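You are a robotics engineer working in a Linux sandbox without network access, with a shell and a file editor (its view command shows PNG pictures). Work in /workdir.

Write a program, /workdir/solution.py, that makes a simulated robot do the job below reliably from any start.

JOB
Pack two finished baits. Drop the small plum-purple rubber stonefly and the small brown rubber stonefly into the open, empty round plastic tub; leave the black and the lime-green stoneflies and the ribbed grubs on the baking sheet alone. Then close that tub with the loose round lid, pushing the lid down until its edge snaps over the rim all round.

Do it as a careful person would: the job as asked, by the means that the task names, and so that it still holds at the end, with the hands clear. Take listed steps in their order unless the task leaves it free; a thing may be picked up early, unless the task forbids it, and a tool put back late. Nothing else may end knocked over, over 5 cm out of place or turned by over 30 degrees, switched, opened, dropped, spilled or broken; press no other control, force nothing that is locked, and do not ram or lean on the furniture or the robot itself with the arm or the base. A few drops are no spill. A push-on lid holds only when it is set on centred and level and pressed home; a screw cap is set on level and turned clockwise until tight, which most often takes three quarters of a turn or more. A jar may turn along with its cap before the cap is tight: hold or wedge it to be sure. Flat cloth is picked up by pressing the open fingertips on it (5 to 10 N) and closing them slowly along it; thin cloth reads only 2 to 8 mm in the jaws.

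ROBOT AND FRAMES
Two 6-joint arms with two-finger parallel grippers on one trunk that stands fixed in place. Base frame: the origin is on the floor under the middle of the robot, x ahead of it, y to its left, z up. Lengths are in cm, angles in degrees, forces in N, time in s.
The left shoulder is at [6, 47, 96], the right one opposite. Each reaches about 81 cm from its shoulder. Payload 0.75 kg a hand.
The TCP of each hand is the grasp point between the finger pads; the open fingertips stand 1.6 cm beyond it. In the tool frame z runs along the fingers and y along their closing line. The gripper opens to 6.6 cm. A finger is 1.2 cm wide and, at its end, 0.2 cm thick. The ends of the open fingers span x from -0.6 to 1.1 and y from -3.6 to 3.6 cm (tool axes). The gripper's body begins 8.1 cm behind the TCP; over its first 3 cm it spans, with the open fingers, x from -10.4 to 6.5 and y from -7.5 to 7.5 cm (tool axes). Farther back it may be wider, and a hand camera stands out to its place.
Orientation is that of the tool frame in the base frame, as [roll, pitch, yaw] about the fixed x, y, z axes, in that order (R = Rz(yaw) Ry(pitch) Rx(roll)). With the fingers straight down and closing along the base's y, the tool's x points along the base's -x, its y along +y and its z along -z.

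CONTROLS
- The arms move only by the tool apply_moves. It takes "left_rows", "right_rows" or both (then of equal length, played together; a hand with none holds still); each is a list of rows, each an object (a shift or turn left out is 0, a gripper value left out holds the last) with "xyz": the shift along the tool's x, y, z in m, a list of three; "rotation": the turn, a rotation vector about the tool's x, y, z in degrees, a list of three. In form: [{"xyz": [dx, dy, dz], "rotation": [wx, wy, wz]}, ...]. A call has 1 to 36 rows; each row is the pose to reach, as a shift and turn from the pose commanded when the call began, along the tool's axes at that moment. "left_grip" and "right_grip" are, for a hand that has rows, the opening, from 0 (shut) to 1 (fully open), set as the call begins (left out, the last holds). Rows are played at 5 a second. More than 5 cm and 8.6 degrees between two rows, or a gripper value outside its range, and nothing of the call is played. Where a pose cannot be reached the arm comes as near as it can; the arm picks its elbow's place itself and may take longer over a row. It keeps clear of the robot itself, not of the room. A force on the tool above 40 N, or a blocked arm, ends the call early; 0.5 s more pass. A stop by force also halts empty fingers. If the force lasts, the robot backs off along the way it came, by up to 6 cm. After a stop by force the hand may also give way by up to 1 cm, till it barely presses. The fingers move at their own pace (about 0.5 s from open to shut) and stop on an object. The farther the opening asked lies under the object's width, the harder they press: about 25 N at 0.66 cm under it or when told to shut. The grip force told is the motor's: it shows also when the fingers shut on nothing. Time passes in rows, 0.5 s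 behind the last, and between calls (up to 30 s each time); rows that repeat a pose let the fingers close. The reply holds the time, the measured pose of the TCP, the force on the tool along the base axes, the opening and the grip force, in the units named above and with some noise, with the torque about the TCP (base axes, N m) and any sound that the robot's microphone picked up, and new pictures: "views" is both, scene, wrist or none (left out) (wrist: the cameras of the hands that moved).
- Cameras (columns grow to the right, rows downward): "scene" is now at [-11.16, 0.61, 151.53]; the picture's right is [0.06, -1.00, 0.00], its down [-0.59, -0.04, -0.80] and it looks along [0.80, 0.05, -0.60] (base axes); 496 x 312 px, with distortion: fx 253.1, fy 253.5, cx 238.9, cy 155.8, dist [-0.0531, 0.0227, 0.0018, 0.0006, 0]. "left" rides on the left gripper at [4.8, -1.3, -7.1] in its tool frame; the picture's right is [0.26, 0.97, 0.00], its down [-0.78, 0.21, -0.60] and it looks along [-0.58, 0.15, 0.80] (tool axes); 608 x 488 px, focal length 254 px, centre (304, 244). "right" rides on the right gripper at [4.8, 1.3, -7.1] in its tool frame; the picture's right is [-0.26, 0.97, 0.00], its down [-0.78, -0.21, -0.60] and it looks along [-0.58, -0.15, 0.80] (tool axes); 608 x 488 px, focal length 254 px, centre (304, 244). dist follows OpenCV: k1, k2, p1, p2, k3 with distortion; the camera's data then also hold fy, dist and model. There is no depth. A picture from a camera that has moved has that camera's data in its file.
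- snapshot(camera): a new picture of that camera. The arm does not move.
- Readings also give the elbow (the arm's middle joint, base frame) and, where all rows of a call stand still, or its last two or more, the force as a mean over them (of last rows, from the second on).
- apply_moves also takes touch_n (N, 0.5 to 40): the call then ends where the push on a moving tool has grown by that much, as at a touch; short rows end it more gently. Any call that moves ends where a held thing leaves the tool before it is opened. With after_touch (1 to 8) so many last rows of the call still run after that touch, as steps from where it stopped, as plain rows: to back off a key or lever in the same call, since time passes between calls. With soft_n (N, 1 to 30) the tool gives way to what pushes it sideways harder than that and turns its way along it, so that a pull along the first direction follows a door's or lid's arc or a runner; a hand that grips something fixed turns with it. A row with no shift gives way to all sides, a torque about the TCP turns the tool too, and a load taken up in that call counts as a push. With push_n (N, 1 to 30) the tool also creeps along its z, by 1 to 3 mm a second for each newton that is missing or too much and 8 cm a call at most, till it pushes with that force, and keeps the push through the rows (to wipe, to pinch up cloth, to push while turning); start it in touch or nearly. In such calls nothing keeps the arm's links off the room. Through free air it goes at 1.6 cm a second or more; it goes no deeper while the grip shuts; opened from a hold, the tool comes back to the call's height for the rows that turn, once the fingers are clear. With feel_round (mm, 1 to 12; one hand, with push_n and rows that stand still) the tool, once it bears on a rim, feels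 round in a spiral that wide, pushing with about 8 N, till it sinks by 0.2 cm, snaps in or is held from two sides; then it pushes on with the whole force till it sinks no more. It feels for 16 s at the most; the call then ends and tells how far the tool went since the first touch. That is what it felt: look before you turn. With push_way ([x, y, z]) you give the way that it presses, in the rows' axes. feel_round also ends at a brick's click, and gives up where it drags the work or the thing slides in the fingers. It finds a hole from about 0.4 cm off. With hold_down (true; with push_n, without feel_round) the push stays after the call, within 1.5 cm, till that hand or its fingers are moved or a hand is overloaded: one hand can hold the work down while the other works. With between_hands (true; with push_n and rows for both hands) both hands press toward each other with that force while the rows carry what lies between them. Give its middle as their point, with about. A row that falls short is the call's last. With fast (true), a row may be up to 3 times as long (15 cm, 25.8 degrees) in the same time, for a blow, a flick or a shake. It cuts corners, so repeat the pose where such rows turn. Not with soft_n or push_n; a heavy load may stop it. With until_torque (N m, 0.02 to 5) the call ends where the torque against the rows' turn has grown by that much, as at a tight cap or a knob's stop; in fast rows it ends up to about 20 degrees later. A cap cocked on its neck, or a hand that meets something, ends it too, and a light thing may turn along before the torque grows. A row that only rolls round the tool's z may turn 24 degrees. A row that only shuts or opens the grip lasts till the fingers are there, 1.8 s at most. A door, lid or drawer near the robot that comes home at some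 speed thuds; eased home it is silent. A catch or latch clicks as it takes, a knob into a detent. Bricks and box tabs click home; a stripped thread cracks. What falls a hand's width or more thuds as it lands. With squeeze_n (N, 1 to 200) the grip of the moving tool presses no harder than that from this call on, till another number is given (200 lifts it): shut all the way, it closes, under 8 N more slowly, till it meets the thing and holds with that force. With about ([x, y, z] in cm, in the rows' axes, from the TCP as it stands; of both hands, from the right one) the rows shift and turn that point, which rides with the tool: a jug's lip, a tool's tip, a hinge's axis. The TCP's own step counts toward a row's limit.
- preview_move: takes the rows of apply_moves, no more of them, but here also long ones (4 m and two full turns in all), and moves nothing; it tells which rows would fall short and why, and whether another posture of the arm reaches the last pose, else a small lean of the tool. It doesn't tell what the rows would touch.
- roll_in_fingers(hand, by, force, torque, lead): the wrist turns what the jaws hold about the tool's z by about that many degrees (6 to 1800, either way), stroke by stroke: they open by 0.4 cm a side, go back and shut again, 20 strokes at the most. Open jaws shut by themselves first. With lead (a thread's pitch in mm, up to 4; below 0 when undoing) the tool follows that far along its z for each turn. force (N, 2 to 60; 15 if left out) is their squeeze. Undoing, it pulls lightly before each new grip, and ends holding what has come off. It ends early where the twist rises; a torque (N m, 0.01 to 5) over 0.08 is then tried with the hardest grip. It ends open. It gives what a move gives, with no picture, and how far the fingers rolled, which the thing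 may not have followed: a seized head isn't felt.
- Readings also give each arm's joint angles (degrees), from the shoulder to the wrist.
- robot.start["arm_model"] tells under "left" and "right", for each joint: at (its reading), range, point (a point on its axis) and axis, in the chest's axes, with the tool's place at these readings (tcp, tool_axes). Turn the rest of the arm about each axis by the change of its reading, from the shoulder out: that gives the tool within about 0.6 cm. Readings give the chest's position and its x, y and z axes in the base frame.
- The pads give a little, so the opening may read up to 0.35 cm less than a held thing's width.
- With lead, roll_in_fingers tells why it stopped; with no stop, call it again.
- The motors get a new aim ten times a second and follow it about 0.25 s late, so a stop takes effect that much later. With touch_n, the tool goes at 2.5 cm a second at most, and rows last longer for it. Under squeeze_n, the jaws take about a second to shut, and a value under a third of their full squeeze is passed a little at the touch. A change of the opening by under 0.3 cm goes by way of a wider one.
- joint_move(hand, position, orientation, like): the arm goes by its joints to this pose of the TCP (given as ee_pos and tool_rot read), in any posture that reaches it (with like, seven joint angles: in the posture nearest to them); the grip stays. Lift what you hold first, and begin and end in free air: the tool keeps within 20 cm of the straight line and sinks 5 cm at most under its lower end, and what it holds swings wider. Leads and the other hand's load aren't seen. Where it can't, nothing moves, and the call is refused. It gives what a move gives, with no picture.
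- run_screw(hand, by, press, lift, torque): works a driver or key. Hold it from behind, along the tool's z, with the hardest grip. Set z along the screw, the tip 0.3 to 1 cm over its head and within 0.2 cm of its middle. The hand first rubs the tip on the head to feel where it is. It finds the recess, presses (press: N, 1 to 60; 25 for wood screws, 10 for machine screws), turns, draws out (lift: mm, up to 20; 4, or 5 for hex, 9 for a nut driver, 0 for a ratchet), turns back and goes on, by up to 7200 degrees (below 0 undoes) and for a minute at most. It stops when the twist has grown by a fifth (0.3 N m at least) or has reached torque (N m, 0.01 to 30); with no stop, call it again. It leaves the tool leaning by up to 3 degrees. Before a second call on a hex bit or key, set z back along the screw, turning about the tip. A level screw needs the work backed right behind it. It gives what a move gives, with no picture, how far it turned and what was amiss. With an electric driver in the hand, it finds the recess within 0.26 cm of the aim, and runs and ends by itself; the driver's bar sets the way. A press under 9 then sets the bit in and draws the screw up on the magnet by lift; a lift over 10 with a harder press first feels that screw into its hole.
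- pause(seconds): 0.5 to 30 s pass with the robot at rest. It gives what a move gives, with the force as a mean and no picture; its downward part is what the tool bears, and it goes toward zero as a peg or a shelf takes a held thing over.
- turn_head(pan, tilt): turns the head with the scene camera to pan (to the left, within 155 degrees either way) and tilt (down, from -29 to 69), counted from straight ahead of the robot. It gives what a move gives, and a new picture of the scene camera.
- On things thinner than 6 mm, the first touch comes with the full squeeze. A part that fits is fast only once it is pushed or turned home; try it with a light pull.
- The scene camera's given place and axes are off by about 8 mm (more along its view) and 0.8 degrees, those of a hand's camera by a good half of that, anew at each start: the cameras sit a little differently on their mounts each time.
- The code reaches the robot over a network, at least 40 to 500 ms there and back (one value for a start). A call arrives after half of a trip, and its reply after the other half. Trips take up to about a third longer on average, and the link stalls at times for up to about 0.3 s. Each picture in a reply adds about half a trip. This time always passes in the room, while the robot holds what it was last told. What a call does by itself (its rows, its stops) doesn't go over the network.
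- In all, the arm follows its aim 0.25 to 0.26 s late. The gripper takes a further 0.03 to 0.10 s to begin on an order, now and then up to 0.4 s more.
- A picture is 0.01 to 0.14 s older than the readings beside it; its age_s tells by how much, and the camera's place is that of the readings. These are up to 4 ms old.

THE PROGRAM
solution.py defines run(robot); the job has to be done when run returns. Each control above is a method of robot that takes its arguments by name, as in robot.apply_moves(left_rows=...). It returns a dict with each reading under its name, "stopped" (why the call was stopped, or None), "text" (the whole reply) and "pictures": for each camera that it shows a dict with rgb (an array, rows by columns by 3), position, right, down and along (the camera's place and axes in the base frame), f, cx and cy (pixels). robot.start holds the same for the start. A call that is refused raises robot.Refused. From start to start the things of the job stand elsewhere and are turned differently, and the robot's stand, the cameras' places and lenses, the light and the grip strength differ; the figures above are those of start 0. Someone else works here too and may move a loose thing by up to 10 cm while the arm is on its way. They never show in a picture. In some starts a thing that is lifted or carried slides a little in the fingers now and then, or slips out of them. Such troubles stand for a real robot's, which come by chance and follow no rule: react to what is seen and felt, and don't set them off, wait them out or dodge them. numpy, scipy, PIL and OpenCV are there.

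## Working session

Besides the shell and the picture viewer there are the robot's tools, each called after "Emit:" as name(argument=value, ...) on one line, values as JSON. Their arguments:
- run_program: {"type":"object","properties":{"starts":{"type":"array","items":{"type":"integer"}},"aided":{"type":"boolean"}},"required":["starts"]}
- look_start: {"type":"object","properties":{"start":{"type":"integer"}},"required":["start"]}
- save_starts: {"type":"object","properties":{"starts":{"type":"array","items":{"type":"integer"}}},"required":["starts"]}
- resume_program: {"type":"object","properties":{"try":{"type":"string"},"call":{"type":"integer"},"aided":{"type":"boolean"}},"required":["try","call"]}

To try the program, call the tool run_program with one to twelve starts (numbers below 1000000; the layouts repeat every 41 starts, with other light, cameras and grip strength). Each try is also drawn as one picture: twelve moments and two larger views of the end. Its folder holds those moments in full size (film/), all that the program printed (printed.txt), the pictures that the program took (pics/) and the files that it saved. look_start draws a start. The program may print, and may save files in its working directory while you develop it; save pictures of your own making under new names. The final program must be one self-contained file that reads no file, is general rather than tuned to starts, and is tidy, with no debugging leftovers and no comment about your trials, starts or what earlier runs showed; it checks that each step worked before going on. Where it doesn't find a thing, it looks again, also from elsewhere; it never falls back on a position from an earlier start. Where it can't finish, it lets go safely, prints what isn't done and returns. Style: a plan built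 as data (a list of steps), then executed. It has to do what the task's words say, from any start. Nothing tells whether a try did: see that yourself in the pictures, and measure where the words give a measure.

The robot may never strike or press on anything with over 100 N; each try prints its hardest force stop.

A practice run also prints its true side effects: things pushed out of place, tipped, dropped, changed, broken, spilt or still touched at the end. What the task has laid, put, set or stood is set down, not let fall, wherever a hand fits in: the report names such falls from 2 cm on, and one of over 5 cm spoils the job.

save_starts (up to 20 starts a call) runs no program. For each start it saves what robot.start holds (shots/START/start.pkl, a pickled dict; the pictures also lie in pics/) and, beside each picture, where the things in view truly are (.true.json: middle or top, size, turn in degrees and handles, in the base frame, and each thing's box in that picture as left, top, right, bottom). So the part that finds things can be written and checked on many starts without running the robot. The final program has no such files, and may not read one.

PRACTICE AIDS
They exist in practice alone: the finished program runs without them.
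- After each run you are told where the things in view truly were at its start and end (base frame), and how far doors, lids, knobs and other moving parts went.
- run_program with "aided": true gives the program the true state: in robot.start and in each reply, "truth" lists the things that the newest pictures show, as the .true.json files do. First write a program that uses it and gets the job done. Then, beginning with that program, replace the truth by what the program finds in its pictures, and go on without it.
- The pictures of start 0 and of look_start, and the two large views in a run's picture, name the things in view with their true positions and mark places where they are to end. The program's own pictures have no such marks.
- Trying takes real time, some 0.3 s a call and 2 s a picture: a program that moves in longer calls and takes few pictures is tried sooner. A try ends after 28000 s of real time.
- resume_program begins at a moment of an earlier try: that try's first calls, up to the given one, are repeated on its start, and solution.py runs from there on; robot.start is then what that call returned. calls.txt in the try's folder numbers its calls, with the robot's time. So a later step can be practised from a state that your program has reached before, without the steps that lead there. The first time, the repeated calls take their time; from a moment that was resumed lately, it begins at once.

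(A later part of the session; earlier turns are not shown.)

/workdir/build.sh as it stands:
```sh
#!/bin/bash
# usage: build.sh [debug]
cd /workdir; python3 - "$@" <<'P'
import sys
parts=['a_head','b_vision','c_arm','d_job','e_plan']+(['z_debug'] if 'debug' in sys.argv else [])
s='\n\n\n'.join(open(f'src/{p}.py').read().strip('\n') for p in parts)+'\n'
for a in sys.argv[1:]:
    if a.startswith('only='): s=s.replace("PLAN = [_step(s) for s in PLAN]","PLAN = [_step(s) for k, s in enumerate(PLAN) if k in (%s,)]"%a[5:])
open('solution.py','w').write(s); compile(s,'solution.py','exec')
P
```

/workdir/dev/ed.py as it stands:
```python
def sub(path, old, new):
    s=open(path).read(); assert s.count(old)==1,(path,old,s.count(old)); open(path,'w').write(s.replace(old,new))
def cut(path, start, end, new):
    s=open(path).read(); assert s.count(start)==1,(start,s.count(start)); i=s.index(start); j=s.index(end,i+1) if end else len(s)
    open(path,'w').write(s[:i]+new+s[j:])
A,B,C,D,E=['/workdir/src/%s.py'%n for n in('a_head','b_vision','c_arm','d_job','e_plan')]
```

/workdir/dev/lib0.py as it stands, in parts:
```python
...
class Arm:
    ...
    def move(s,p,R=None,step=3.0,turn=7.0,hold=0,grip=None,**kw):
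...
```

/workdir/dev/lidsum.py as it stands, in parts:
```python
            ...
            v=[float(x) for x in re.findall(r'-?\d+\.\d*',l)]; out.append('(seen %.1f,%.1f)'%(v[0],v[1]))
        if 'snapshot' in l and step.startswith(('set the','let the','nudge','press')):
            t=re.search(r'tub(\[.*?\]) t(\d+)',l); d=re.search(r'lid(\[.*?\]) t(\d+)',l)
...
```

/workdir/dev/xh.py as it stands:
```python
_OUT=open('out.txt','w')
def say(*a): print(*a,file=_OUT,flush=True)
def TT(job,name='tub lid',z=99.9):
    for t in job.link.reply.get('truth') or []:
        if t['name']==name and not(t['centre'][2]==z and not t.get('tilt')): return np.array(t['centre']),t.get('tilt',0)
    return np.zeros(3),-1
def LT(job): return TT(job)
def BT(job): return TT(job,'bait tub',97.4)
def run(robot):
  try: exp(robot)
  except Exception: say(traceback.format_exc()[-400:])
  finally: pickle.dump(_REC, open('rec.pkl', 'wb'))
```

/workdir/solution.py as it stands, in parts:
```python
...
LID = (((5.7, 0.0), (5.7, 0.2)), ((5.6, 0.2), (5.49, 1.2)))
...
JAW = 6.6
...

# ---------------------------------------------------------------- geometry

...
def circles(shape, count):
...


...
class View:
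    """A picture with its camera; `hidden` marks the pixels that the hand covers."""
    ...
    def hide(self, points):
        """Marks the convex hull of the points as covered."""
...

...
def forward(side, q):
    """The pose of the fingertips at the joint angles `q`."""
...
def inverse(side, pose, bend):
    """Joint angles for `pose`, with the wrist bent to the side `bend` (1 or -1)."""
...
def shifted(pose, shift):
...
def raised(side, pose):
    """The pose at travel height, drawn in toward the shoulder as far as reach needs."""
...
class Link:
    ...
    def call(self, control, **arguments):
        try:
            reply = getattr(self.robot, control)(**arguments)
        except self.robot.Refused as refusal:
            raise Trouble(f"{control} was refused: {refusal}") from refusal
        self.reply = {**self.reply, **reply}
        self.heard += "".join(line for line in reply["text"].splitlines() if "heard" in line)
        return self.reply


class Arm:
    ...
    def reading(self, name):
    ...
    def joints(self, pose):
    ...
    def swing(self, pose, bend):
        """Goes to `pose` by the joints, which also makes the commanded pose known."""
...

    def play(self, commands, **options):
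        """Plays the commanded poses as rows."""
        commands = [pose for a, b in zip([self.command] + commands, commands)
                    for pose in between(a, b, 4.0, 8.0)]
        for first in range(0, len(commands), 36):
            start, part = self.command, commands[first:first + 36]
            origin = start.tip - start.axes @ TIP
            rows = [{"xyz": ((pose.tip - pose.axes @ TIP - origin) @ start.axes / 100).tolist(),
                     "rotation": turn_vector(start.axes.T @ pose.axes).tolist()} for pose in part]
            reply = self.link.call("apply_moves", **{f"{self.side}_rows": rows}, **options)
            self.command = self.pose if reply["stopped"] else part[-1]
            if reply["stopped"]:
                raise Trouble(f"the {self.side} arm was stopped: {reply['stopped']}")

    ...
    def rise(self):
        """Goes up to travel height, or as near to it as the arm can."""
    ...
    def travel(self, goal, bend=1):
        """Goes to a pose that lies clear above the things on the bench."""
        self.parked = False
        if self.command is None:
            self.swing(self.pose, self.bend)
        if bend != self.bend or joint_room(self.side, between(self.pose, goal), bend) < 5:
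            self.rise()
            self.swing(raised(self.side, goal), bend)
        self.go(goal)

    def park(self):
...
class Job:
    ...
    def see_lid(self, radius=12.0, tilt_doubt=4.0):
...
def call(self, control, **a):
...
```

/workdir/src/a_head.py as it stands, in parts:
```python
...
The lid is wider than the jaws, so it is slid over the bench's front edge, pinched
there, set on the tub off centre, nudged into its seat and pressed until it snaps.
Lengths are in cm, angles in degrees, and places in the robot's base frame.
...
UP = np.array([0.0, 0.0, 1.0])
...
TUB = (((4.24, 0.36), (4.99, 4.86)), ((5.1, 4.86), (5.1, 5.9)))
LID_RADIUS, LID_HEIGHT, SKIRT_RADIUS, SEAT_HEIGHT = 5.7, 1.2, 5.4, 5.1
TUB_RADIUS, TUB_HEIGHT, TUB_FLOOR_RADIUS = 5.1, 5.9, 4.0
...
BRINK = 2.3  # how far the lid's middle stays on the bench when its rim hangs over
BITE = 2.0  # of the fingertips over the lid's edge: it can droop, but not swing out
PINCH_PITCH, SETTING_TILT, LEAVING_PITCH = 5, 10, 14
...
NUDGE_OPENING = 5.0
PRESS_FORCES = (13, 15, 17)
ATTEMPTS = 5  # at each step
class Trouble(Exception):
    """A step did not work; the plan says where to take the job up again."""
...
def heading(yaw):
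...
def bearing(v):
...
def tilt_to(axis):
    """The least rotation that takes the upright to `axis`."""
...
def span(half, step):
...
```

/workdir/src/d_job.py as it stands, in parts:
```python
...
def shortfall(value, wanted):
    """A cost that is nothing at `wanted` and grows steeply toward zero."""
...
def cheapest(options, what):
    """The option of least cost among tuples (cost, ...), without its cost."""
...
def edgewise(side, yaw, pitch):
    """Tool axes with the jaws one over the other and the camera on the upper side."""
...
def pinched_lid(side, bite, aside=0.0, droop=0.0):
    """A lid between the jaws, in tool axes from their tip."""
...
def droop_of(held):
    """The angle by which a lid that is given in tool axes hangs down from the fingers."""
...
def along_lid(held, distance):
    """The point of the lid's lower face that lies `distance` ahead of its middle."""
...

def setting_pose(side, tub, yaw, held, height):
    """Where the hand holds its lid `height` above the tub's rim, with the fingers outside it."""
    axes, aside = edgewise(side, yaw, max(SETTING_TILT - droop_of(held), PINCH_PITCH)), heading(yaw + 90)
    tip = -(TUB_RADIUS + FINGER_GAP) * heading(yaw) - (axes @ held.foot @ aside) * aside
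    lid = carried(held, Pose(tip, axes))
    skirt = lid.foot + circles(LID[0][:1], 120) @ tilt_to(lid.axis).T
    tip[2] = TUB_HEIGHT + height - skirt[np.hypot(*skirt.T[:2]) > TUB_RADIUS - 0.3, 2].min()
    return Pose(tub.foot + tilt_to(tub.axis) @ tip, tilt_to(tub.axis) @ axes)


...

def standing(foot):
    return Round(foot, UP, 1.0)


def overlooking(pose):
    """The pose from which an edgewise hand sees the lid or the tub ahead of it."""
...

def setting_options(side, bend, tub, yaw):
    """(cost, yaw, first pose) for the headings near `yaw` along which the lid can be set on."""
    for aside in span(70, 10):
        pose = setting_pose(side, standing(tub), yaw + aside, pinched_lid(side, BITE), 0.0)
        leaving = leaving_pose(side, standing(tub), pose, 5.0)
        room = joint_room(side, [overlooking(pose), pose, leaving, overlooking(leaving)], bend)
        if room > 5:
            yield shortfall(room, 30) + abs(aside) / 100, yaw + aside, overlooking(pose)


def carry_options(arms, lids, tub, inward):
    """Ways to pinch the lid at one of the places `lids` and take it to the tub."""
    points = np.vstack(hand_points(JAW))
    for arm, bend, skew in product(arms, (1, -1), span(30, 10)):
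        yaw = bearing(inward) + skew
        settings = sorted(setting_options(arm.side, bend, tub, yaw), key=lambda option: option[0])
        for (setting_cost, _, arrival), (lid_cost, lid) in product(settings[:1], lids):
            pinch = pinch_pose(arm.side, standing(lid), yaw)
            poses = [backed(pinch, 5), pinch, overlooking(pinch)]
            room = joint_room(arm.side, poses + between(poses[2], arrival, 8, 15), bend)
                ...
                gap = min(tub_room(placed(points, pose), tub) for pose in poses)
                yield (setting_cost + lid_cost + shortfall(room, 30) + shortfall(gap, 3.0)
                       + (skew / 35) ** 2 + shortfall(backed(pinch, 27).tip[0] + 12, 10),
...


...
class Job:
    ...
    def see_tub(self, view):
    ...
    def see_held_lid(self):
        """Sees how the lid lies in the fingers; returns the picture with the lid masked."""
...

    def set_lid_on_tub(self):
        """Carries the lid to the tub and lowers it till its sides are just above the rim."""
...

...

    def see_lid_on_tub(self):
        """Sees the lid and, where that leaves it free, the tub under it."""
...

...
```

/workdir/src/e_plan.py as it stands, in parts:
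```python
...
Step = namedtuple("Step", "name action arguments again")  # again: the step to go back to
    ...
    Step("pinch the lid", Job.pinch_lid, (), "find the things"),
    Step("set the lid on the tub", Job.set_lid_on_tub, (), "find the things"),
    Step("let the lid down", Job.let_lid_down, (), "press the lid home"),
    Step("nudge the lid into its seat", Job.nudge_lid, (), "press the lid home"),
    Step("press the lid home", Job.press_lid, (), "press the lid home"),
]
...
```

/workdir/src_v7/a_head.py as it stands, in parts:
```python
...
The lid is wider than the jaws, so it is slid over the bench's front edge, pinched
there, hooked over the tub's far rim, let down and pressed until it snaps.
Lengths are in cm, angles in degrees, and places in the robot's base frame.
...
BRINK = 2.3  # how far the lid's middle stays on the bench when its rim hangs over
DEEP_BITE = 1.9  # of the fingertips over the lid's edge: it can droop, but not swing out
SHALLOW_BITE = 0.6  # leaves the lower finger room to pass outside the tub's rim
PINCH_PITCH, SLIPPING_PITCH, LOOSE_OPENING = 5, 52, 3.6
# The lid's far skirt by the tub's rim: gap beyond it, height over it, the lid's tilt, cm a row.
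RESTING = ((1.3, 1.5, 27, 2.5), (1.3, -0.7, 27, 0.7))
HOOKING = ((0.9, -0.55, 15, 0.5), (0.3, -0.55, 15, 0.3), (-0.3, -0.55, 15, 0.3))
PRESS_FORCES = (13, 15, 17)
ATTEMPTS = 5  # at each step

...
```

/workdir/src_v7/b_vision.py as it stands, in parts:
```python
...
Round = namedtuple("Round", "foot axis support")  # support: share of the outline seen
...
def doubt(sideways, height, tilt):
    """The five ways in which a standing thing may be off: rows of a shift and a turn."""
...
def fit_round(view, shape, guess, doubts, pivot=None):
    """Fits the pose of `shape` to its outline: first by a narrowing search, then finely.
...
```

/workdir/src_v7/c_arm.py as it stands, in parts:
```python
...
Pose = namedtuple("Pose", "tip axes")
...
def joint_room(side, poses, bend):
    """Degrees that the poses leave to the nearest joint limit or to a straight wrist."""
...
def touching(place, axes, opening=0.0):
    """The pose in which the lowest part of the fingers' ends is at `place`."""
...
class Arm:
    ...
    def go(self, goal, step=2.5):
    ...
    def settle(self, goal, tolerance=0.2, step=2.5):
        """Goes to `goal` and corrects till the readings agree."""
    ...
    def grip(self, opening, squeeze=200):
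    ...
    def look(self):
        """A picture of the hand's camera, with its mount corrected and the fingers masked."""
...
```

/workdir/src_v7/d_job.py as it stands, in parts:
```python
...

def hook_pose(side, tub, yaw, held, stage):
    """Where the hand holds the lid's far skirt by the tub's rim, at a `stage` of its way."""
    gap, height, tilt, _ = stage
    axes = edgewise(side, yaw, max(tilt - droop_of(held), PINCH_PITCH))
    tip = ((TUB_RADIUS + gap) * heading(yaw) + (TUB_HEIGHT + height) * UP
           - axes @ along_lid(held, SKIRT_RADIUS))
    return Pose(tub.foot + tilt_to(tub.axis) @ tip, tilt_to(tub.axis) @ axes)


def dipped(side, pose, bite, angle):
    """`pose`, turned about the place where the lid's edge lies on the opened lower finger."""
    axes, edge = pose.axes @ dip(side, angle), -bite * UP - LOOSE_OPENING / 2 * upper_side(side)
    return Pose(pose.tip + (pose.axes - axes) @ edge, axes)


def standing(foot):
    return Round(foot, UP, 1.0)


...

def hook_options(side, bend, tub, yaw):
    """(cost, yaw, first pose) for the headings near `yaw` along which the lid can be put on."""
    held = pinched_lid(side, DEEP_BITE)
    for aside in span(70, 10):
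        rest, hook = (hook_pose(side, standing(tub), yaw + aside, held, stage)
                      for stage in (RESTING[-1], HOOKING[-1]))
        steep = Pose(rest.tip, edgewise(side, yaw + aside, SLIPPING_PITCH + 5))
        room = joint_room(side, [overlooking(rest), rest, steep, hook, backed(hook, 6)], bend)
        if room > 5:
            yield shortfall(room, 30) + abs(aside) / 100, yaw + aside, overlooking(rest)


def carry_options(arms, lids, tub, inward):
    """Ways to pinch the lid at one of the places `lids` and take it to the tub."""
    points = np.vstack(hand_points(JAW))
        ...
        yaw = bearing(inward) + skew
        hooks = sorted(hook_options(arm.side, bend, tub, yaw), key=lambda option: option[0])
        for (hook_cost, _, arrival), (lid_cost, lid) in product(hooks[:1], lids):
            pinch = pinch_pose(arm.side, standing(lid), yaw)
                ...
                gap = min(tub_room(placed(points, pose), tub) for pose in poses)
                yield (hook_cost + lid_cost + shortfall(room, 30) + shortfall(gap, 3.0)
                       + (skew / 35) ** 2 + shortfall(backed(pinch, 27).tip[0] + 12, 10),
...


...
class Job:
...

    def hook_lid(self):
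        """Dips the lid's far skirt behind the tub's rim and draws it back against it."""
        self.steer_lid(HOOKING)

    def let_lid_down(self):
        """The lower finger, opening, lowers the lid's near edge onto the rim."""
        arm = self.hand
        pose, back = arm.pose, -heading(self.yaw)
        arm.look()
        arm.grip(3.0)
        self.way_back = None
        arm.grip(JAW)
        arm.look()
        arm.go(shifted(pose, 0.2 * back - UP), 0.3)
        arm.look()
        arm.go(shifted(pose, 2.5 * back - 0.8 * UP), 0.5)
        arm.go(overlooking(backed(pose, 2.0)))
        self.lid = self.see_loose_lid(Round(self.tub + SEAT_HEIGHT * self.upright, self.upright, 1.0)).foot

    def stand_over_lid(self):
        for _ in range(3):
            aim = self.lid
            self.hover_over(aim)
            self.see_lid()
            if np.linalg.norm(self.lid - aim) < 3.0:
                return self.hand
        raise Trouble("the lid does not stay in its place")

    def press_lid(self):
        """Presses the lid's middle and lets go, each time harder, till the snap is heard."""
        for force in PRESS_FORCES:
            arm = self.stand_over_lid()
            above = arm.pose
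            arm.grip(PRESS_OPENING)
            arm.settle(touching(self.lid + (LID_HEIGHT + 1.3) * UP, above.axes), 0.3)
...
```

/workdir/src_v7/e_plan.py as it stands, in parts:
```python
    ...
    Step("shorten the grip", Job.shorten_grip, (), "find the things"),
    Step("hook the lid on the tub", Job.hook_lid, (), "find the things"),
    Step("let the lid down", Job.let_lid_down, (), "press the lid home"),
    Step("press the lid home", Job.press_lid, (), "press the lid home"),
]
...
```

```bash
cd /workdir && cp -r src src_v8 && cat > /tmp/e2.py <<'P'
exec(open('dev/ed.py').read())
cut(A,'BITE = 2.0','PRESS_FORCES','''BITE = 1.9  # of the fingertips over the lid's edge: it can droop, but not swing out
PINCH_PITCH, HOOK_TILT = 5, 21
# The lid's far skirt by the tub's rim: gap beyond it, height over it, cm a row.
HOOKING = ((0.9, 1.5, 2.5), (0.9, -0.55, 0.7), (0.3, -0.55, 0.3), (-0.3, -0.55, 0.3))
# The lower fingertip by the tub's rim: gap before it, height over it, the hand's pitch.
LOWERING = ((-0.3, 1.8, 34), (0.8, 1.1, 46), (1.8, 0.9, 53), (4.0, 0.8, 55))
LOOSE_OPENING, NUDGE_OPENING = 3.6, 5.0
''')
sub(A,'''there, set on the tub off centre, nudged into its seat and pressed until it snaps.''','''there, hooked over the tub's far rim, let down and pressed until it snaps.''')
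cut(D,'def setting_pose(','def standing(','''def hook_pose(side, tub, yaw, held, stage):
    """Where the hand holds the lid's far skirt by the tub's rim, at a `stage` of its way."""
    gap, height, _ = stage
    axes = edgewise(side, yaw, max(HOOK_TILT - droop_of(held), PINCH_PITCH))
    tip = ((TUB_RADIUS + gap) * heading(yaw) + (TUB_HEIGHT + height) * UP
           - axes @ along_lid(held, SKIRT_RADIUS))
    return Pose(tub.foot + tilt_to(tub.axis) @ tip, tilt_to(tub.axis) @ axes)


def lowering_poses(side, tub, yaw):
    """The way on which the lower finger, ever steeper, lets the lid's edge slip off it."""
    level = [touching((TUB_HEIGHT + height) * UP - (TUB_RADIUS + gap) * heading(yaw),
                      edgewise(side, yaw, pitch), LOOSE_OPENING) for gap, height, pitch in LOWERING]
    rotation = tilt_to(tub.axis)
    return [Pose(tub.foot + rotation @ tip, rotation @ axes) for tip, axes in level]


''')
cut(D,'def setting_options(','def carry_options(','''def hook_options(side, bend, tub, yaw):
    """(cost, yaw, first pose) for the headings near `yaw` along which the lid can be hooked on."""
    for aside in span(70, 10):
        level, drooping = (hook_pose(side, standing(tub), yaw + aside,
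                                     pinched_lid(side, BITE, droop=droop), HOOKING[1])
                           for droop in (0, 25))
        leaving = lowering_poses(side, standing(tub), yaw + aside)
        room = joint_room(side, [overlooking(level), drooping, level, *leaving,
                                 overlooking(leaving[-1])], bend)
        if room > 5:
            yield shortfall(room, 30) + abs(aside) / 100, yaw + aside, overlooking(level)


''')
sub(D,'settings = sorted(setting_options(','hooks = sorted(hook_options(')
sub(D,'for (setting_cost, _, arrival), (lid_cost, lid) in product(settings[:1], lids)','for (hook_cost, _, arrival), (lid_cost, lid) in product(hooks[:1], lids)')
sub(D,'(setting_cost + lid_cost','(hook_cost + lid_cost')
cut(D,'    def set_lid_on_tub(','    def see_lid_on_tub(','''    def hook_lid(self):
        """Dips the lid's far skirt behind the tub's rim and draws it back against it."""
        arm = self.hand
        for _ in range(3):
            aim = self.tub
            yaw, arrival = cheapest(hook_options(
                arm.side, arm.bend, aim, bearing(arm.pose.axes[:, 2])), "take the lid to the tub")
            arm.go(arrival)
            tub = self.see_tub(self.see_held_lid())
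            if np.linalg.norm(tub.foot - aim) < 3.0:
                break
        for stage in HOOKING:
            arm.settle(hook_pose(arm.side, tub, yaw, self.held, stage), 0.25, stage[-1])
            tub = fit_round(self.see_held_lid(), TUB, tub, doubt(0.5, 0.5, 3.0))
            if tub.support < 0.25:
                raise Trouble("the tub is no longer where it was")
        self.tub, self.upright = tub.foot, tub.axis

    def let_lid_down(self):
        """The lower finger lowers the lid's near edge onto the rim and slips out."""
        arm = self.hand
        way = lowering_poses(arm.side, Round(self.tub, self.upright, 1.0),
                             bearing(arm.pose.axes[:, 2]))
        arm.grip(LOOSE_OPENING)
        self.way_back = None
        arm.look()
        for pose in way:
            arm.go(pose, 0.4)
            arm.look()
        arm.go(overlooking(way[-1]))
        self.lid = self.tub + SEAT_HEIGHT * self.upright
        self.see_lid_on_tub()

''')
cut(E,'    Step("set the lid on the tub"','    Step("press the lid home"','''    Step("hook the lid on the tub", Job.hook_lid, (), "find the things"),
    Step("let the lid down", Job.let_lid_down, (), "press the lid home"),
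''')
P
python3 /tmp/e2.py && ./build.sh debug only=0,6,7,8,9,10 && sed -i "s/startswith(('set the',/startswith(('hook','set the',/" dev/lidsum.py
```

```text
(no output)
```

Emit:
run_program(starts=[7,8,3,43], aided=true)

```text
start 7: the program ran to its end; ended at 141 s after 67 calls; force stops 0; side effects: none; picture: runs/045_start7/film.png
truly, at the start (base frame, cm): plum stonefly middle [44.5, 4.1, 94.3], turned -81.0 degrees; bait tub middle [45.3, -7.5, 97.0], turned -44.0 degrees; brown stonefly middle [49.1, 8.0, 94.3], turned 47.0 degrees; tub lid middle [52.0, -25.0, 94.6], turned -90.0 degrees; hook drawer middle [53.6, -9.6, 83.5], slid to 0.0 (shut 0.0, open 30.0)
truly, at the end (base frame, cm): plum stonefly middle [44.5, 4.1, 94.3], turned -81.0 degrees; bait tub middle [44.0, -7.6, 97.0], turned -44.0 degrees; tool drawer middle [53.6, -52.4, 83.5], slid to 0.0 (shut 0.0, open 30.0)
truly, parts that move: hook drawer slides from 0 (shut) to 300 (open) mm: 0 at the start, 0 to 0 on the way, 0 at the end; tool drawer slides from 0 (shut) to 300 (open) mm: 0 at the start, 0 to 0 on the way, 0 at the end
done

start 8: the program ran to its end; ended at 145 s after 69 calls; force stops 0; side effects: none; picture: runs/045_start8/film.png
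truly, at the start (base frame, cm): plum stonefly middle [52.8, 20.7, 94.3], turned 42.0 degrees; bait tub middle [50.9, 1.5, 97.0], turned -153.0 degrees; brown stonefly middle [39.9, 12.0, 94.3], turned -160.0 degrees; tool drawer middle [53.6, -42.4, 83.5], slid to 0.0 (shut 0.0, open 30.0); tub lid middle [52.0, -15.0, 94.6], turned -90.0 degrees
truly, at the end (base frame, cm): plum stonefly middle [52.8, 20.7, 94.3], turned 42.0 degrees; bait tub middle [50.1, 1.0, 97.0], turned -153.0 degrees; brown stonefly middle [39.9, 12.0, 94.3], turned -160.0 degrees; tool drawer middle [53.6, -42.4, 83.5], slid to 0.0 (shut 0.0, open 30.0)
truly, parts that move: tool drawer slides from 0 (shut) to 300 (open) mm: 0 at the start, 0 to 0 on the way, 0 at the end; hook drawer slides from 0 (shut) to 300 (open) mm: 0 at the start, 0 to 0 on the way, 0 at the end
done

start 3: the program ran to its end; ended at 158 s after 68 calls; force stops 0; side effects: none; picture: runs/045_start3/film.png
truly, at the start (base frame, cm): plum stonefly middle [48.1, 26.9, 94.3], turned -166.0 degrees; bait tub middle [39.8, 8.6, 97.0], turned 74.0 degrees; brown stonefly middle [28.1, 22.2, 94.3], turned 136.0 degrees; jug cap middle [61.9, 17.0, 101.2], turned -90.0 degrees; tool drawer middle [43.6, -32.4, 83.5], slid to 0.0 (shut 0.0, open 30.0); tub lid middle [42.0, -5.0, 94.6], turned -90.0 degrees; tub lid middle [62.9, 14.7, 99.9], turned -90.0 degrees; hook drawer middle [43.6, 10.4, 83.5], slid to 0.0 (shut 0.0, open 30.0); plastisol puck middle [62.9, 14.7, 96.7], turned -90.0 degrees; bait tub middle [62.9, 14.7, 97.4], turned -90.0 degrees; chartreuse bottle cap middle [56.0, -82.0, 108.0], turned -90.0 degrees
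truly, at the end (base frame, cm): plum stonefly middle [48.1, 26.9, 94.3], turned -166.0 degrees; bait tub middle [37.1, 9.4, 97.0], turned 78.0 degrees; brown stonefly middle [28.1, 22.2, 94.3], turned 136.0 degrees; tool drawer middle [43.6, -32.4, 83.5], slid to 0.0 (shut 0.0, open 30.0); tub lid middle [37.3, 9.2, 99.7], turned -76.0 degrees; chartreuse bottle cap middle [56.0, -82.0, 108.0], turned -90.0 degrees
truly, parts that move: tool drawer slides from 0 (shut) to 300 (open) mm: 0 at the start, 0 to 0 on the way, 0 at the end; hook drawer slides from 0 (shut) to 300 (open) mm: 0 at the start, 0 to 0 on the way, 0 at the end
done

start 43: the program ran to its end; ended at 150 s after 71 calls; force stops 0; side effects: none; picture: runs/045_start43/film.png
truly, at the start (base frame, cm): plum stonefly middle [52.5, 27.0, 94.3], turned 27.0 degrees; bait tub middle [43.7, 7.9, 97.0], turned 99.0 degrees; brown stonefly middle [42.5, 29.9, 94.3], turned -133.0 degrees; tool drawer middle [48.6, -37.4, 83.5], slid to 0.0 (shut 0.0, open 30.0); jug cap middle [66.9, 12.0, 101.2], turned -90.0 degrees; hook drawer middle [48.6, 5.4, 83.5], slid to 0.0 (shut 0.0, open 30.0)
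truly, at the end (base frame, cm): plum stonefly middle [52.5, 27.0, 94.3], turned 27.0 degrees; bait tub middle [43.1, 8.1, 97.0], turned 98.0 degrees; brown stonefly middle [42.5, 29.9, 94.3], turned -133.0 degrees; tool drawer middle [48.6, -37.4, 83.5], slid to 0.0 (shut 0.0, open 30.0); tub lid middle [43.4, 8.3, 99.6], turned -88.0 degrees
truly, parts that move: tool drawer slides from 0 (shut) to 300 (open) mm: 0 at the start, 0 to 0 on the way, 0 at the end; hook drawer slides from 0 (shut) to 300 (open) mm: 0 at the start, 0 to 0 on the way, 0 at the end
done
```

```bash
cd /workdir && python3 dev/lidsum.py runs/045* | cut -c1-420
```

```text
045_start3 |hoo op0.66 -3.9,0.7,11.0/46 1.5,0.2,7.3/29 1.0,-0.4,5.7/27 0.6,-0.3,5.8/28m0.4 0.5,-0.3,5.6/28m1.5 |let 0.5,-0.2,4.6/25m1.5 0.2,-0.2,4.5/22m2.4 0.0,-0.2,4.2/19m2.8 0.2,-0.2,2.7/0m2.8 = = (seen -0.3,-0.1)
045_start43 |hoo op0.74 -2.1,-1.2,13.3/33 -4.7,-0.2,12.2/33 0.0,-0.7,6.2/23 0.8,-0.4,4.9/21 0.3,-0.3,4.8/21 0.1,-0.3,5.0/21m0.4 |let 0.1,-0.2,4.0/17m0.4 0.3,0.2,4.2/19m0.6 0.3,0.2,3.7/14m0.6 0.3,0.2,2.6/0m0.6 = = (seen 0.9,0.2)
045_start7 |hoo op0.75 -3.2,-0.1,12.6/34 0.8,0.0,6.6/22 1.0,0.1,4.8/22 0.4,0.0,4.7/22 0.2,0.1,4.9/21m0.4 |let 0.3,0.0,4.0/17m0.5 0.1,-0.1,4.4/20m1.0 0.1,-0.1,4.1/17m1.3 0.2,-0.1,2.7/0m1.3 = = (seen 1.1,0.3)
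045_start8 |hoo op0.75 -3.8,-1.5,13.4/34 -0.1,0.9,6.9/24 1.0,0.4,5.2/25 0.6,0.1,5.4/25 0.5,0.0,5.4/26m0.5 |let 0.6,0.1,4.4/23m0.7 0.4,-0.3,3.8/16m0.9 0.4,-0.1,3.0/6m0.9 = = = (seen 1.0,0.1)
```

```bash
cd /workdir && cat > /tmp/e3.py <<'P'
exec(open('dev/ed.py').read())
cut(A,'HOOKING = ','\n','HOOKING = ((1.1, 1.5, 2.5), (1.1, -0.55, 0.7), (-0.2, -0.55, 0.3))')
cut(A,'LOWERING = ','\n','LOWERING = ((-0.6, 1.3, 29), (0.4, 0.9, 35), (1.4, 0.8, 41), (2.4, 0.7, 46), (4.2, 0.6, 50))')
P
python3 /tmp/e3.py && ./build.sh debug only=0,6,7,8,9,10
```

```text
(no output)
```

Emit:
run_program(starts=[8,3,12,13,14,15], aided=true)

```text
start 8: the program ran to its end; ended at 136 s after 66 calls; force stops 0; side effects: none; picture: runs/046_start8/film.png
truly, at the start (base frame, cm): plum stonefly middle [52.8, 20.7, 94.3], turned 42.0 degrees; bait tub middle [50.9, 1.5, 97.0], turned -153.0 degrees; brown stonefly middle [39.9, 12.0, 94.3], turned -160.0 degrees; tool drawer middle [53.6, -42.4, 83.5], slid to 0.0 (shut 0.0, open 30.0); tub lid middle [52.0, -15.0, 94.6], turned -90.0 degrees
truly, at the end (base frame, cm): plum stonefly middle [52.8, 20.7, 94.3], turned 42.0 degrees; bait tub middle [50.6, 1.4, 97.0], turned -154.0 degrees; brown stonefly middle [39.9, 12.0, 94.3], turned -160.0 degrees; tool drawer middle [53.6, -42.4, 83.5], slid to 0.0 (shut 0.0, open 30.0)
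truly, parts that move: tool drawer slides from 0 (shut) to 300 (open) mm: 0 at the start, 0 to 0 on the way, 0 at the end; hook drawer slides from 0 (shut) to 300 (open) mm: 0 at the start, 0 to 0 on the way, 0 at the end
done

start 3: the program ran to its end; ended at 150 s after 67 calls; force stops 0; side effects: none; picture: runs/046_start3/film.png
truly, at the start (base frame, cm): plum stonefly middle [48.1, 26.9, 94.3], turned -166.0 degrees; bait tub middle [39.8, 8.6, 97.0], turned 74.0 degrees; brown stonefly middle [28.1, 22.2, 94.3], turned 136.0 degrees; jug cap middle [61.9, 17.0, 101.2], turned -90.0 degrees; tool drawer middle [43.6, -32.4, 83.5], slid to 0.0 (shut 0.0, open 30.0); tub lid middle [42.0, -5.0, 94.6], turned -90.0 degrees; tub lid middle [62.9, 14.7, 99.9], turned -90.0 degrees; hook drawer middle [43.6, 10.4, 83.5], slid to 0.0 (shut 0.0, open 30.0); plastisol puck middle [62.9, 14.7, 96.7], turned -90.0 degrees; bait tub middle [62.9, 14.7, 97.4], turned -90.0 degrees; chartreuse bottle cap middle [56.0, -82.0, 108.0], turned -90.0 degrees
truly, at the end (base frame, cm): plum stonefly middle [48.1, 26.9, 94.3], turned -166.0 degrees; bait tub middle [38.3, 8.5, 97.0], turned 74.0 degrees; brown stonefly middle [28.1, 22.2, 94.3], turned 136.0 degrees; tool drawer middle [43.6, -32.4, 83.5], slid to 0.0 (shut 0.0, open 30.0); tub lid middle [38.3, 8.5, 99.7], turned -82.0 degrees; chartreuse bottle cap middle [56.0, -82.0, 108.0], turned -90.0 degrees
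truly, parts that move: tool drawer slides from 0 (shut) to 300 (open) mm: 0 at the start, 0 to 0 on the way, 0 at the end; hook drawer slides from 0 (shut) to 300 (open) mm: 0 at the start, 0 to 0 on the way, 0 at the end
done

start 12: the program ran to its end; ended at 134 s after 67 calls; force stops 0; side effects: none; picture: runs/046_start12/film.png
truly, at the start (base frame, cm): plum stonefly middle [42.1, 19.2, 94.3], turned 173.0 degrees; bait tub middle [40.0, 10.3, 97.0], turned -87.0 degrees; brown stonefly middle [41.4, 30.1, 94.3], turned -106.0 degrees; tool drawer middle [43.6, -32.4, 83.5], slid to 0.0 (shut 0.0, open 30.0); jug cap middle [61.9, 17.0, 101.2], turned -90.0 degrees; tub lid middle [42.0, -5.0, 94.6], turned -90.0 degrees; hook drawer middle [43.6, 10.4, 83.5], slid to 0.0 (shut 0.0, open 30.0); tub lid middle [62.9, 14.7, 99.9], turned -90.0 degrees; plastisol puck middle [62.9, 14.7, 96.7], turned -90.0 degrees; bait tub middle [62.9, 14.7, 97.4], turned -90.0 degrees; chartreuse bottle cap middle [56.0, -82.0, 108.0], turned -90.0 degrees
truly, at the end (base frame, cm): plum stonefly middle [42.1, 19.2, 94.3], turned 173.0 degrees; bait tub middle [39.1, 10.6, 97.0], turned -86.0 degrees; brown stonefly middle [41.4, 30.1, 94.3], turned -106.0 degrees; tool drawer middle [43.6, -32.4, 83.5], slid to 0.0 (shut 0.0, open 30.0); tub lid middle [39.2, 10.9, 99.7], turned -75.0 degrees; chartreuse bottle cap middle [56.0, -82.0, 108.0], turned -90.0 degrees
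truly, parts that move: tool drawer slides from 0 (shut) to 300 (open) mm: 0 at the start, 0 to 0 on the way, 0 at the end; hook drawer slides from 0 (shut) to 300 (open) mm: 0 at the start, 0 to 0 on the way, 0 at the end
done

start 13: the program ran to its end; ended at 134 s after 67 calls; force stops 0; side effects: none; picture: runs/046_start13/film.png
truly, at the start (base frame, cm): plum stonefly middle [33.9, 13.0, 94.3], turned -75.0 degrees; bait tub middle [34.0, -8.1, 97.0], turned -121.0 degrees; brown stonefly middle [44.7, 13.6, 94.3], turned 108.0 degrees; tub lid middle [42.0, -25.0, 94.6], turned -90.0 degrees; hook drawer middle [43.6, -9.6, 83.5], slid to 0.0 (shut 0.0, open 30.0); jug cap middle [61.9, -3.0, 101.2], turned -90.0 degrees; tub lid middle [62.9, -5.3, 99.9], turned -90.0 degrees; plastisol puck middle [62.9, -5.3, 96.7], turned -90.0 degrees; bait tub middle [62.9, -5.3, 97.4], turned -90.0 degrees; amber grub middle [65.3, -23.8, 94.9]; olive grub middle [68.0, -24.6, 94.9], turned -88.0 degrees
truly, at the end (base frame, cm): plum stonefly middle [33.9, 13.0, 94.3], turned -75.0 degrees; bait tub middle [33.0, -7.7, 97.0], turned -121.0 degrees; brown stonefly middle [44.7, 13.6, 94.3], turned 108.0 degrees; tool drawer middle [43.6, -52.4, 83.5], slid to 0.0 (shut 0.0, open 30.0); tub lid middle [33.0, -7.6, 99.7], turned -90.0 degrees
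truly, parts that move: hook drawer slides from 0 (shut) to 300 (open) mm: 0 at the start, 0 to 0 on the way, 0 at the end; tool drawer slides from 0 (shut) to 300 (open) mm: 0 at the start, 0 to 0 on the way, 0 at the end
done

start 14: the program ran to its end; ended at 140 s after 69 calls; force stops 0; side effects: none; picture: runs/046_start14/film.png
truly, at the start (base frame, cm): plum stonefly middle [39.5, 31.3, 94.3], turned 179.0 degrees; bait tub middle [34.3, 11.1, 97.0], turned -23.0 degrees; brown stonefly middle [31.2, 26.1, 94.3], turned -125.0 degrees; tool drawer middle [43.6, -32.4, 83.5], slid to 0.0 (shut 0.0, open 30.0); jug cap middle [61.9, 17.0, 101.2], turned -90.0 degrees; tub lid middle [62.9, 14.7, 99.9], turned -90.0 degrees; hook drawer middle [43.6, 10.4, 83.5], slid to 0.0 (shut 0.0, open 30.0); plastisol puck middle [62.9, 14.7, 96.7], turned -90.0 degrees; bait tub middle [62.9, 14.7, 97.4], turned -90.0 degrees; tub lid middle [42.0, -5.0, 94.6], turned -90.0 degrees; chartreuse bottle cap middle [56.0, -82.0, 108.0], turned -90.0 degrees
truly, at the end (base frame, cm): plum stonefly middle [39.5, 31.3, 94.3], turned 179.0 degrees; bait tub middle [33.1, 11.6, 97.0], turned -20.0 degrees; brown stonefly middle [31.2, 26.1, 94.3], turned -125.0 degrees; tool drawer middle [43.6, -32.4, 83.5], slid to 0.0 (shut 0.0, open 30.0); tub lid middle [33.3, 11.7, 99.7], turned -90.0 degrees; chartreuse bottle cap middle [56.0, -82.0, 108.0], turned -90.0 degrees
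truly, parts that move: tool drawer slides from 0 (shut) to 300 (open) mm: 0 at the start, 0 to 0 on the way, 0 at the end; hook drawer slides from 0 (shut) to 300 (open) mm: 0 at the start, 0 to 0 on the way, 0 at the end
done

start 15: the program ran to its end; ended at 131 s after 68 calls; force stops 0; side effects: none; picture: runs/046_start15/film.png
truly, at the start (base frame, cm): plum stonefly middle [39.5, 28.7, 94.3], turned -86.0 degrees; bait tub middle [45.7, 10.4, 97.0], turned 119.0 degrees; brown stonefly middle [39.2, 23.5, 94.3], turned 36.0 degrees; tool drawer middle [48.6, -37.4, 83.5], slid to 0.0 (shut 0.0, open 30.0); jug cap middle [66.9, 12.0, 101.2], turned -90.0 degrees; hook drawer middle [48.6, 5.4, 83.5], slid to 0.0 (shut 0.0, open 30.0); tub lid middle [47.0, -10.0, 94.6], turned -90.0 degrees
truly, at the end (base frame, cm): plum stonefly middle [39.5, 28.7, 94.3], turned -86.0 degrees; bait tub middle [43.7, 10.4, 97.0], turned 120.0 degrees; brown stonefly middle [39.2, 23.5, 94.3], turned 36.0 degrees; tool drawer middle [48.6, -37.4, 83.5], slid to 0.0 (shut 0.0, open 30.0); tub lid middle [43.7, 10.4, 99.7], turned -81.0 degrees
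truly, parts that move: tool drawer slides from 0 (shut) to 300 (open) mm: 0 at the start, 0 to 0 on the way, 0 at the end; hook drawer slides from 0 (shut) to 300 (open) mm: 0 at the start, 0 to 0 on the way, 0 at the end
done
```

```bash
cd /workdir && python3 dev/lidsum.py runs/046* | cut -c1-420
```

```text
046_start12 |hoo op0.69 -2.2,0.4,13.2/33 0.5,-1.0,6.8/22 1.2,-0.2,4.9/21 0.2,-0.1,4.8/21m0.3 |let 0.2,-0.1,3.9/16m0.3 0.0,0.2,4.0/16m0.6 0.0,0.3,3.8/13m0.9 0.0,0.3,3.5/11m0.9 0.1,0.3,2.7/0m0.9 = = (seen 0.9,0.2)
046_start13 |hoo op0.72 -4.6,2.0,11.3/40 1.4,-0.4,7.1/26 1.4,-0.6,5.2/25 0.4,-0.1,5.1/26m0.3 |let 0.4,-0.1,4.2/21m0.4 -0.1,0.0,4.0/16m0.4 -0.1,0.1,3.8/14m1.1 0.0,0.1,2.7/0m1.1 = = = (seen 0.9,-0.2)
046_start14 |hoo op0.81 -5.4,-0.2,12.2/32 1.0,-0.4,6.5/23 1.1,-0.6,4.8/21 0.2,-0.1,4.8/21m0.2 |let 0.1,0.0,3.9/16m0.2 -0.1,0.1,4.1/17m0.2 0.0,0.3,3.9/15m0.9 0.0,0.2,3.9/15m1.3 0.2,0.1,2.7/0m1.3 = = (seen 1.0,-0.0)
046_start15 |hoo op0.71 -2.7,0.8,11.4/39 1.4,0.5,7.3/21 1.0,-0.1,4.9/21 0.2,0.1,5.2/21m0.9 |let 0.2,0.1,4.1/18m1.0 0.0,-0.1,4.1/17m1.4 -0.1,-0.1,3.9/15m2.0 0.0,0.0,2.7/0m2.0 = = = (seen 0.1,0.0)
046_start3 |hoo op0.75 -3.1,0.7,11.5/38 1.7,0.7,6.7/23 1.4,-0.2,4.8/21 0.1,-0.2,4.8/21m0.2 |let 0.1,-0.2,3.9/16m0.2 -0.1,-0.2,4.1/18m0.5 -0.1,-0.2,4.0/17m1.6 0.0,-0.2,3.8/15m1.6 0.0,0.0,2.7/0m1.5 = = (seen 0.0,-0.2)
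046_start8 |hoo op0.72 -3.6,-1.2,13.6/31 0.2,0.8,7.1/20 1.1,0.4,4.7/21 0.3,0.0,5.1/21m0.3 |let 0.2,0.1,4.0/18m0.3 0.2,-0.2,3.7/14m0.3 0.2,-0.3,3.2/8m0.3 0.2,-0.2,2.7/0m0.3 = = = (seen 1.0,0.1)
```

```bash
cd /workdir && cp -r src src_v9 && cat dev/rec.py | head -30; ls shots | head -50 | tr '\n' ' '; for r in runs/040_start{3,7,8,11,43}; do python3 dev/lidsum.py $r | awk '{print $1, $(NF-1), $NF}'; grep -c snapshot $r/log.txt; done
```

```text
import pickle,sys,time,json,os
exec(''.join(open('/workdir/src/'+f+'.py').read()+'\n' for f in('a_head','b_vision','c_arm','d_job')))
np.set_printoptions(precision=2,suppress=True,linewidth=200)
def load(run): return pickle.load(open(run+'/rec.pkl','rb'))
def view_of(r):
    v=View(dict(r['lens'],rgb=cv2.imdecode(r['png'],1)),r['position'],r['axes']); v.hidden=cv2.imdecode(r['hidden'],0); return v
def bgr(v): return np.ascontiguousarray(v.lens['rgb'][...,::-1])
def truth(r):
    T={}
    for t in r['truth'] or []:
        n=t['name']
        if n in('plum stonefly','brown stonefly'): T[n[:-9]]=t
        elif n in('tub lid','bait tub'):
            z=t['centre'][2]
            if (n=='bait tub' and z==97.4 or n=='tub lid' and z==99.9) and not t.get('tilt'): continue
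            T[n[-3:]]=t
    return T
def montage(ims,cols,scale,out='dev/a.png'):
    ims=[cv2.resize(i,None,fx=scale,fy=scale,interpolation=cv2.INTER_AREA if scale<1 else cv2.INTER_CUBIC) for i in ims]
    H=max(i.shape[0] for i in ims); W=max(i.shape[1] for i in ims); M=np.zeros((H*((len(ims)+cols-1)//cols),W*cols,3),np.uint8)
    for k,i in enumerate(ims): M[k//cols*H:k//cols*H+i.shape[0],k%cols*W:k%cols*W+i.shape[1]]=i
    cv2.imwrite(out,M)
def label(im,t): cv2.putText(im,str(t),(5,25),0,0.8,(0,255,255),2); return im
def overlay(v,shape,f,crop=True,zoom=2,text=''):
    im=cv2.resize(bgr(v),None,fx=zoom,fy=zoom,interpolation=cv2.INTER_CUBIC)
    uv=v.project(next(contours(v,shape,f.foot,f.axis)))
    P=lambda x:np.round(((x+0.5)*zoom-0.5)*8).astype(np.int32)
    for p in P(uv): cv2.circle(im,tuple(map(int,p)),6,(0,0,255),-1,cv2.LINE_AA,3)
    if crop:
        lo=np.maximum((uv.min(0)-15)*zoom,0).astype(int); hi=((uv.max(0)+15)*zoom).astype(int); im=im[lo[1]:hi[1],lo[0]:hi[0]].copy()
0 1 10 11 12 13 14 15 16 17 18 19 2 20 21 22 23 24 25 26 27 28 29 3 4 5 6 7 8 9 040_start3 not snap>
32
040_start7 0.1,-0.2,2.7/0m0.7 SNAP
19
040_start8 nothing move>
7
040_start11 = SNAP
18
040_start43 0.5,0.0,3.0/6m2.1 SNAP
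30
```

```bash
cd /workdir && cat > /tmp/e4.py <<'P'
exec(open('dev/ed.py').read())
sub(A,'''# ---------------------------------------------------------------- geometry''','''class Refusal(Trouble):
    """The robot refused a call and did not move."""


# ---------------------------------------------------------------- geometry''')
sub(C,'raise Trouble(f"{control} was refused','raise Refusal(f"{control} was refused')
sub(C,'''    def play(self, commands, **options):''','''    def swing_over(self, goal, bend):
        """Swings to `goal` at travel height: at once or, if that is refused, in stages."""
        self.rise()
        start, goal = self.joints(self.pose), raised(self.side, goal)
        try:
            self.swing(goal, bend)
        except Refusal:
            for q in np.linspace(start, inverse(self.side, goal, bend), 5)[1:]:
                if abs(q[4]) > 5:
                    self.swing(raised(self.side, forward(self.side, q)), np.sign(q[4]))

    def play(self, commands, **options):''')
sub(C,'''            self.rise()
            self.swing(raised(self.side, goal), bend)
''','''            self.swing_over(goal, bend)
''')
P
python3 /tmp/e4.py
cat > dev/x16.py <<'P'
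def exp(robot):
    job=Job(robot); job.hand=arm=max(job.arms,key=lambda a:a.pose.axes[2,2])
    for a in job.arms: a.parked=a is not arm
    arm.bend=1 if arm.reading("joint angles")[5]>0 else -1
    arm.swing(arm.pose,arm.bend); arm.grip(JAW)
    v=arm.look(); L,T=LT(job),BT(job); say('true',L[0]-T[0],L[1]); yaw=bearing(arm.pose.axes[:,2])
    job.lid=L[0]-0.6*UP; job.see_lid(5,5)
    def both(v,tag,h=0.5):
        lid=fit_round(v,LID,standing(job.lid),doubt(1.0,h,5.0)); v.hide(lid.foot+circles(sum(LID,()),30)@tilt_to(lid.axis).T)
        tub=fit_round(v,TUB,standing(lid.foot-SEAT_HEIGHT*UP),doubt(0.5,0.3,4.0))
        say(tag,'lid',np.degrees(lid.axis[:2]).round(1),'%.2f'%lid.support,'tub',np.degrees(tub.axis[:2]).round(1),'%.2f'%tub.support,'rel',np.degrees((lid.axis-tub.axis)[:2]).round(1),'off',(lid.foot-tub.foot-SEAT_HEIGHT*tub.axis).round(1))
        return lid
    for pitch,back,up in ((25,10,4),(15,10,2),(15,9,0.5)):
        try:
            arm.go(Pose(job.lid-back*heading(yaw)+up*UP,edgewise(arm.side,yaw,pitch))); job.lid=both(arm.look(),(pitch,back,up)).foot
        except Trouble as e: say(e)
    arm.go(shifted(arm.pose,7*UP)); arm.park(); job.lid=L[0]-0.6*UP
    for pan,tilt in ((0,45),(10,40),(-10,50)):
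        both(View(job.link.call("turn_head",pan=pan,tilt=tilt)["pictures"]["scene"]),'head',0.5)
P
./build.sh debug; cat dev/xh.py dev/x16.py >> solution.py; for r in 045_start8 046_start12 046_start3 040_start43; do echo $r $(grep -A40 "== let" runs/$r/log.txt | sed '/== press/q' | grep snapshot | tail -1 | cut -c1-5); done
```

```text
045_start8 #66 s
046_start12 #64 s
046_start3 #64 s
040_start43 #67 s
```

Emit:
resume_program(try="045_start8", call=66, aided=true)

```text
start 8: the program ran to its end; ended at 163 s after 17 calls; force stops 0; side effects: none; picture: runs/047_start8/film.png
truly, at the start (base frame, cm): plum stonefly middle [52.8, 20.7, 94.3], turned 42.0 degrees; bait tub middle [50.9, 1.5, 97.0], turned -153.0 degrees; brown stonefly middle [39.9, 12.0, 94.3], turned -160.0 degrees; tool drawer middle [53.6, -42.4, 83.5], slid to 0.0 (shut 0.0, open 30.0); tub lid middle [52.0, -15.0, 94.6], turned -90.0 degrees
truly, at the end (base frame, cm): plum stonefly middle [52.8, 20.7, 94.3], turned 42.0 degrees; bait tub middle [50.3, 1.1, 97.0], turned -151.0 degrees; brown stonefly middle [39.9, 12.0, 94.3], turned -160.0 degrees; tool drawer middle [53.6, -42.4, 83.5], slid to 0.0 (shut 0.0, open 30.0)
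truly, parts that move: tool drawer slides from 0 (shut) to 300 (open) mm: 0 at the start, 0 to 0 on the way, 0 at the end; hook drawer slides from 0 (shut) to 300 (open) mm: 0 at the start, 0 to 0 on the way, 0 at the end
```

Emit:
resume_program(try="040_start43", call=67, aided=true)

```text
start 43: the program ran to its end; ended at 168 s after 17 calls; force stops 0; side effects: none; picture: runs/048_start43/film.png
truly, at the start (base frame, cm): plum stonefly middle [52.5, 27.0, 94.3], turned 27.0 degrees; bait tub middle [43.7, 7.9, 97.0], turned 99.0 degrees; brown stonefly middle [42.5, 29.9, 94.3], turned -133.0 degrees; tool drawer middle [48.6, -37.4, 83.5], slid to 0.0 (shut 0.0, open 30.0); jug cap middle [66.9, 12.0, 101.2], turned -90.0 degrees; hook drawer middle [48.6, 5.4, 83.5], slid to 0.0 (shut 0.0, open 30.0)
truly, at the end (base frame, cm): plum stonefly middle [52.5, 27.0, 94.3], turned 27.0 degrees; bait tub middle [43.0, 8.4, 97.0], turned 99.0 degrees; brown stonefly middle [42.5, 29.9, 94.3], turned -133.0 degrees; tool drawer middle [48.6, -37.4, 83.5], slid to 0.0 (shut 0.0, open 30.0)
truly, parts that move: tool drawer slides from 0 (shut) to 300 (open) mm: 0 at the start, 0 to 0 on the way, 0 at the end; hook drawer slides from 0 (shut) to 300 (open) mm: 0 at the start, 0 to 0 on the way, 0 at the end
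```

Emit:
resume_program(try="046_start12", call=64, aided=true)

```text
start 12: the program ran to its end; ended at 153 s after 17 calls; force stops 0; side effects: none; picture: runs/049_start12/film.png
truly, at the start (base frame, cm): plum stonefly middle [42.1, 19.2, 94.3], turned 173.0 degrees; bait tub middle [40.0, 10.3, 97.0], turned -87.0 degrees; brown stonefly middle [41.4, 30.1, 94.3], turned -106.0 degrees; tool drawer middle [43.6, -32.4, 83.5], slid to 0.0 (shut 0.0, open 30.0); jug cap middle [61.9, 17.0, 101.2], turned -90.0 degrees; tub lid middle [42.0, -5.0, 94.6], turned -90.0 degrees; hook drawer middle [43.6, 10.4, 83.5], slid to 0.0 (shut 0.0, open 30.0); tub lid middle [62.9, 14.7, 99.9], turned -90.0 degrees; plastisol puck middle [62.9, 14.7, 96.7], turned -90.0 degrees; bait tub middle [62.9, 14.7, 97.4], turned -90.0 degrees; chartreuse bottle cap middle [56.0, -82.0, 108.0], turned -90.0 degrees
truly, at the end (base frame, cm): plum stonefly middle [42.1, 19.2, 94.3], turned 173.0 degrees; bait tub middle [39.2, 10.4, 97.0], turned -84.0 degrees; brown stonefly middle [41.4, 30.1, 94.3], turned -106.0 degrees; tool drawer middle [43.6, -32.4, 83.5], slid to 0.0 (shut 0.0, open 30.0); tub lid middle [39.2, 10.4, 99.7], turned -75.0 degrees; chartreuse bottle cap middle [56.0, -82.0, 108.0], turned -90.0 degrees
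truly, parts that move: tool drawer slides from 0 (shut) to 300 (open) mm: 0 at the start, 0 to 0 on the way, 0 at the end; hook drawer slides from 0 (shut) to 300 (open) mm: 0 at the start, 0 to 0 on the way, 0 at the end
```

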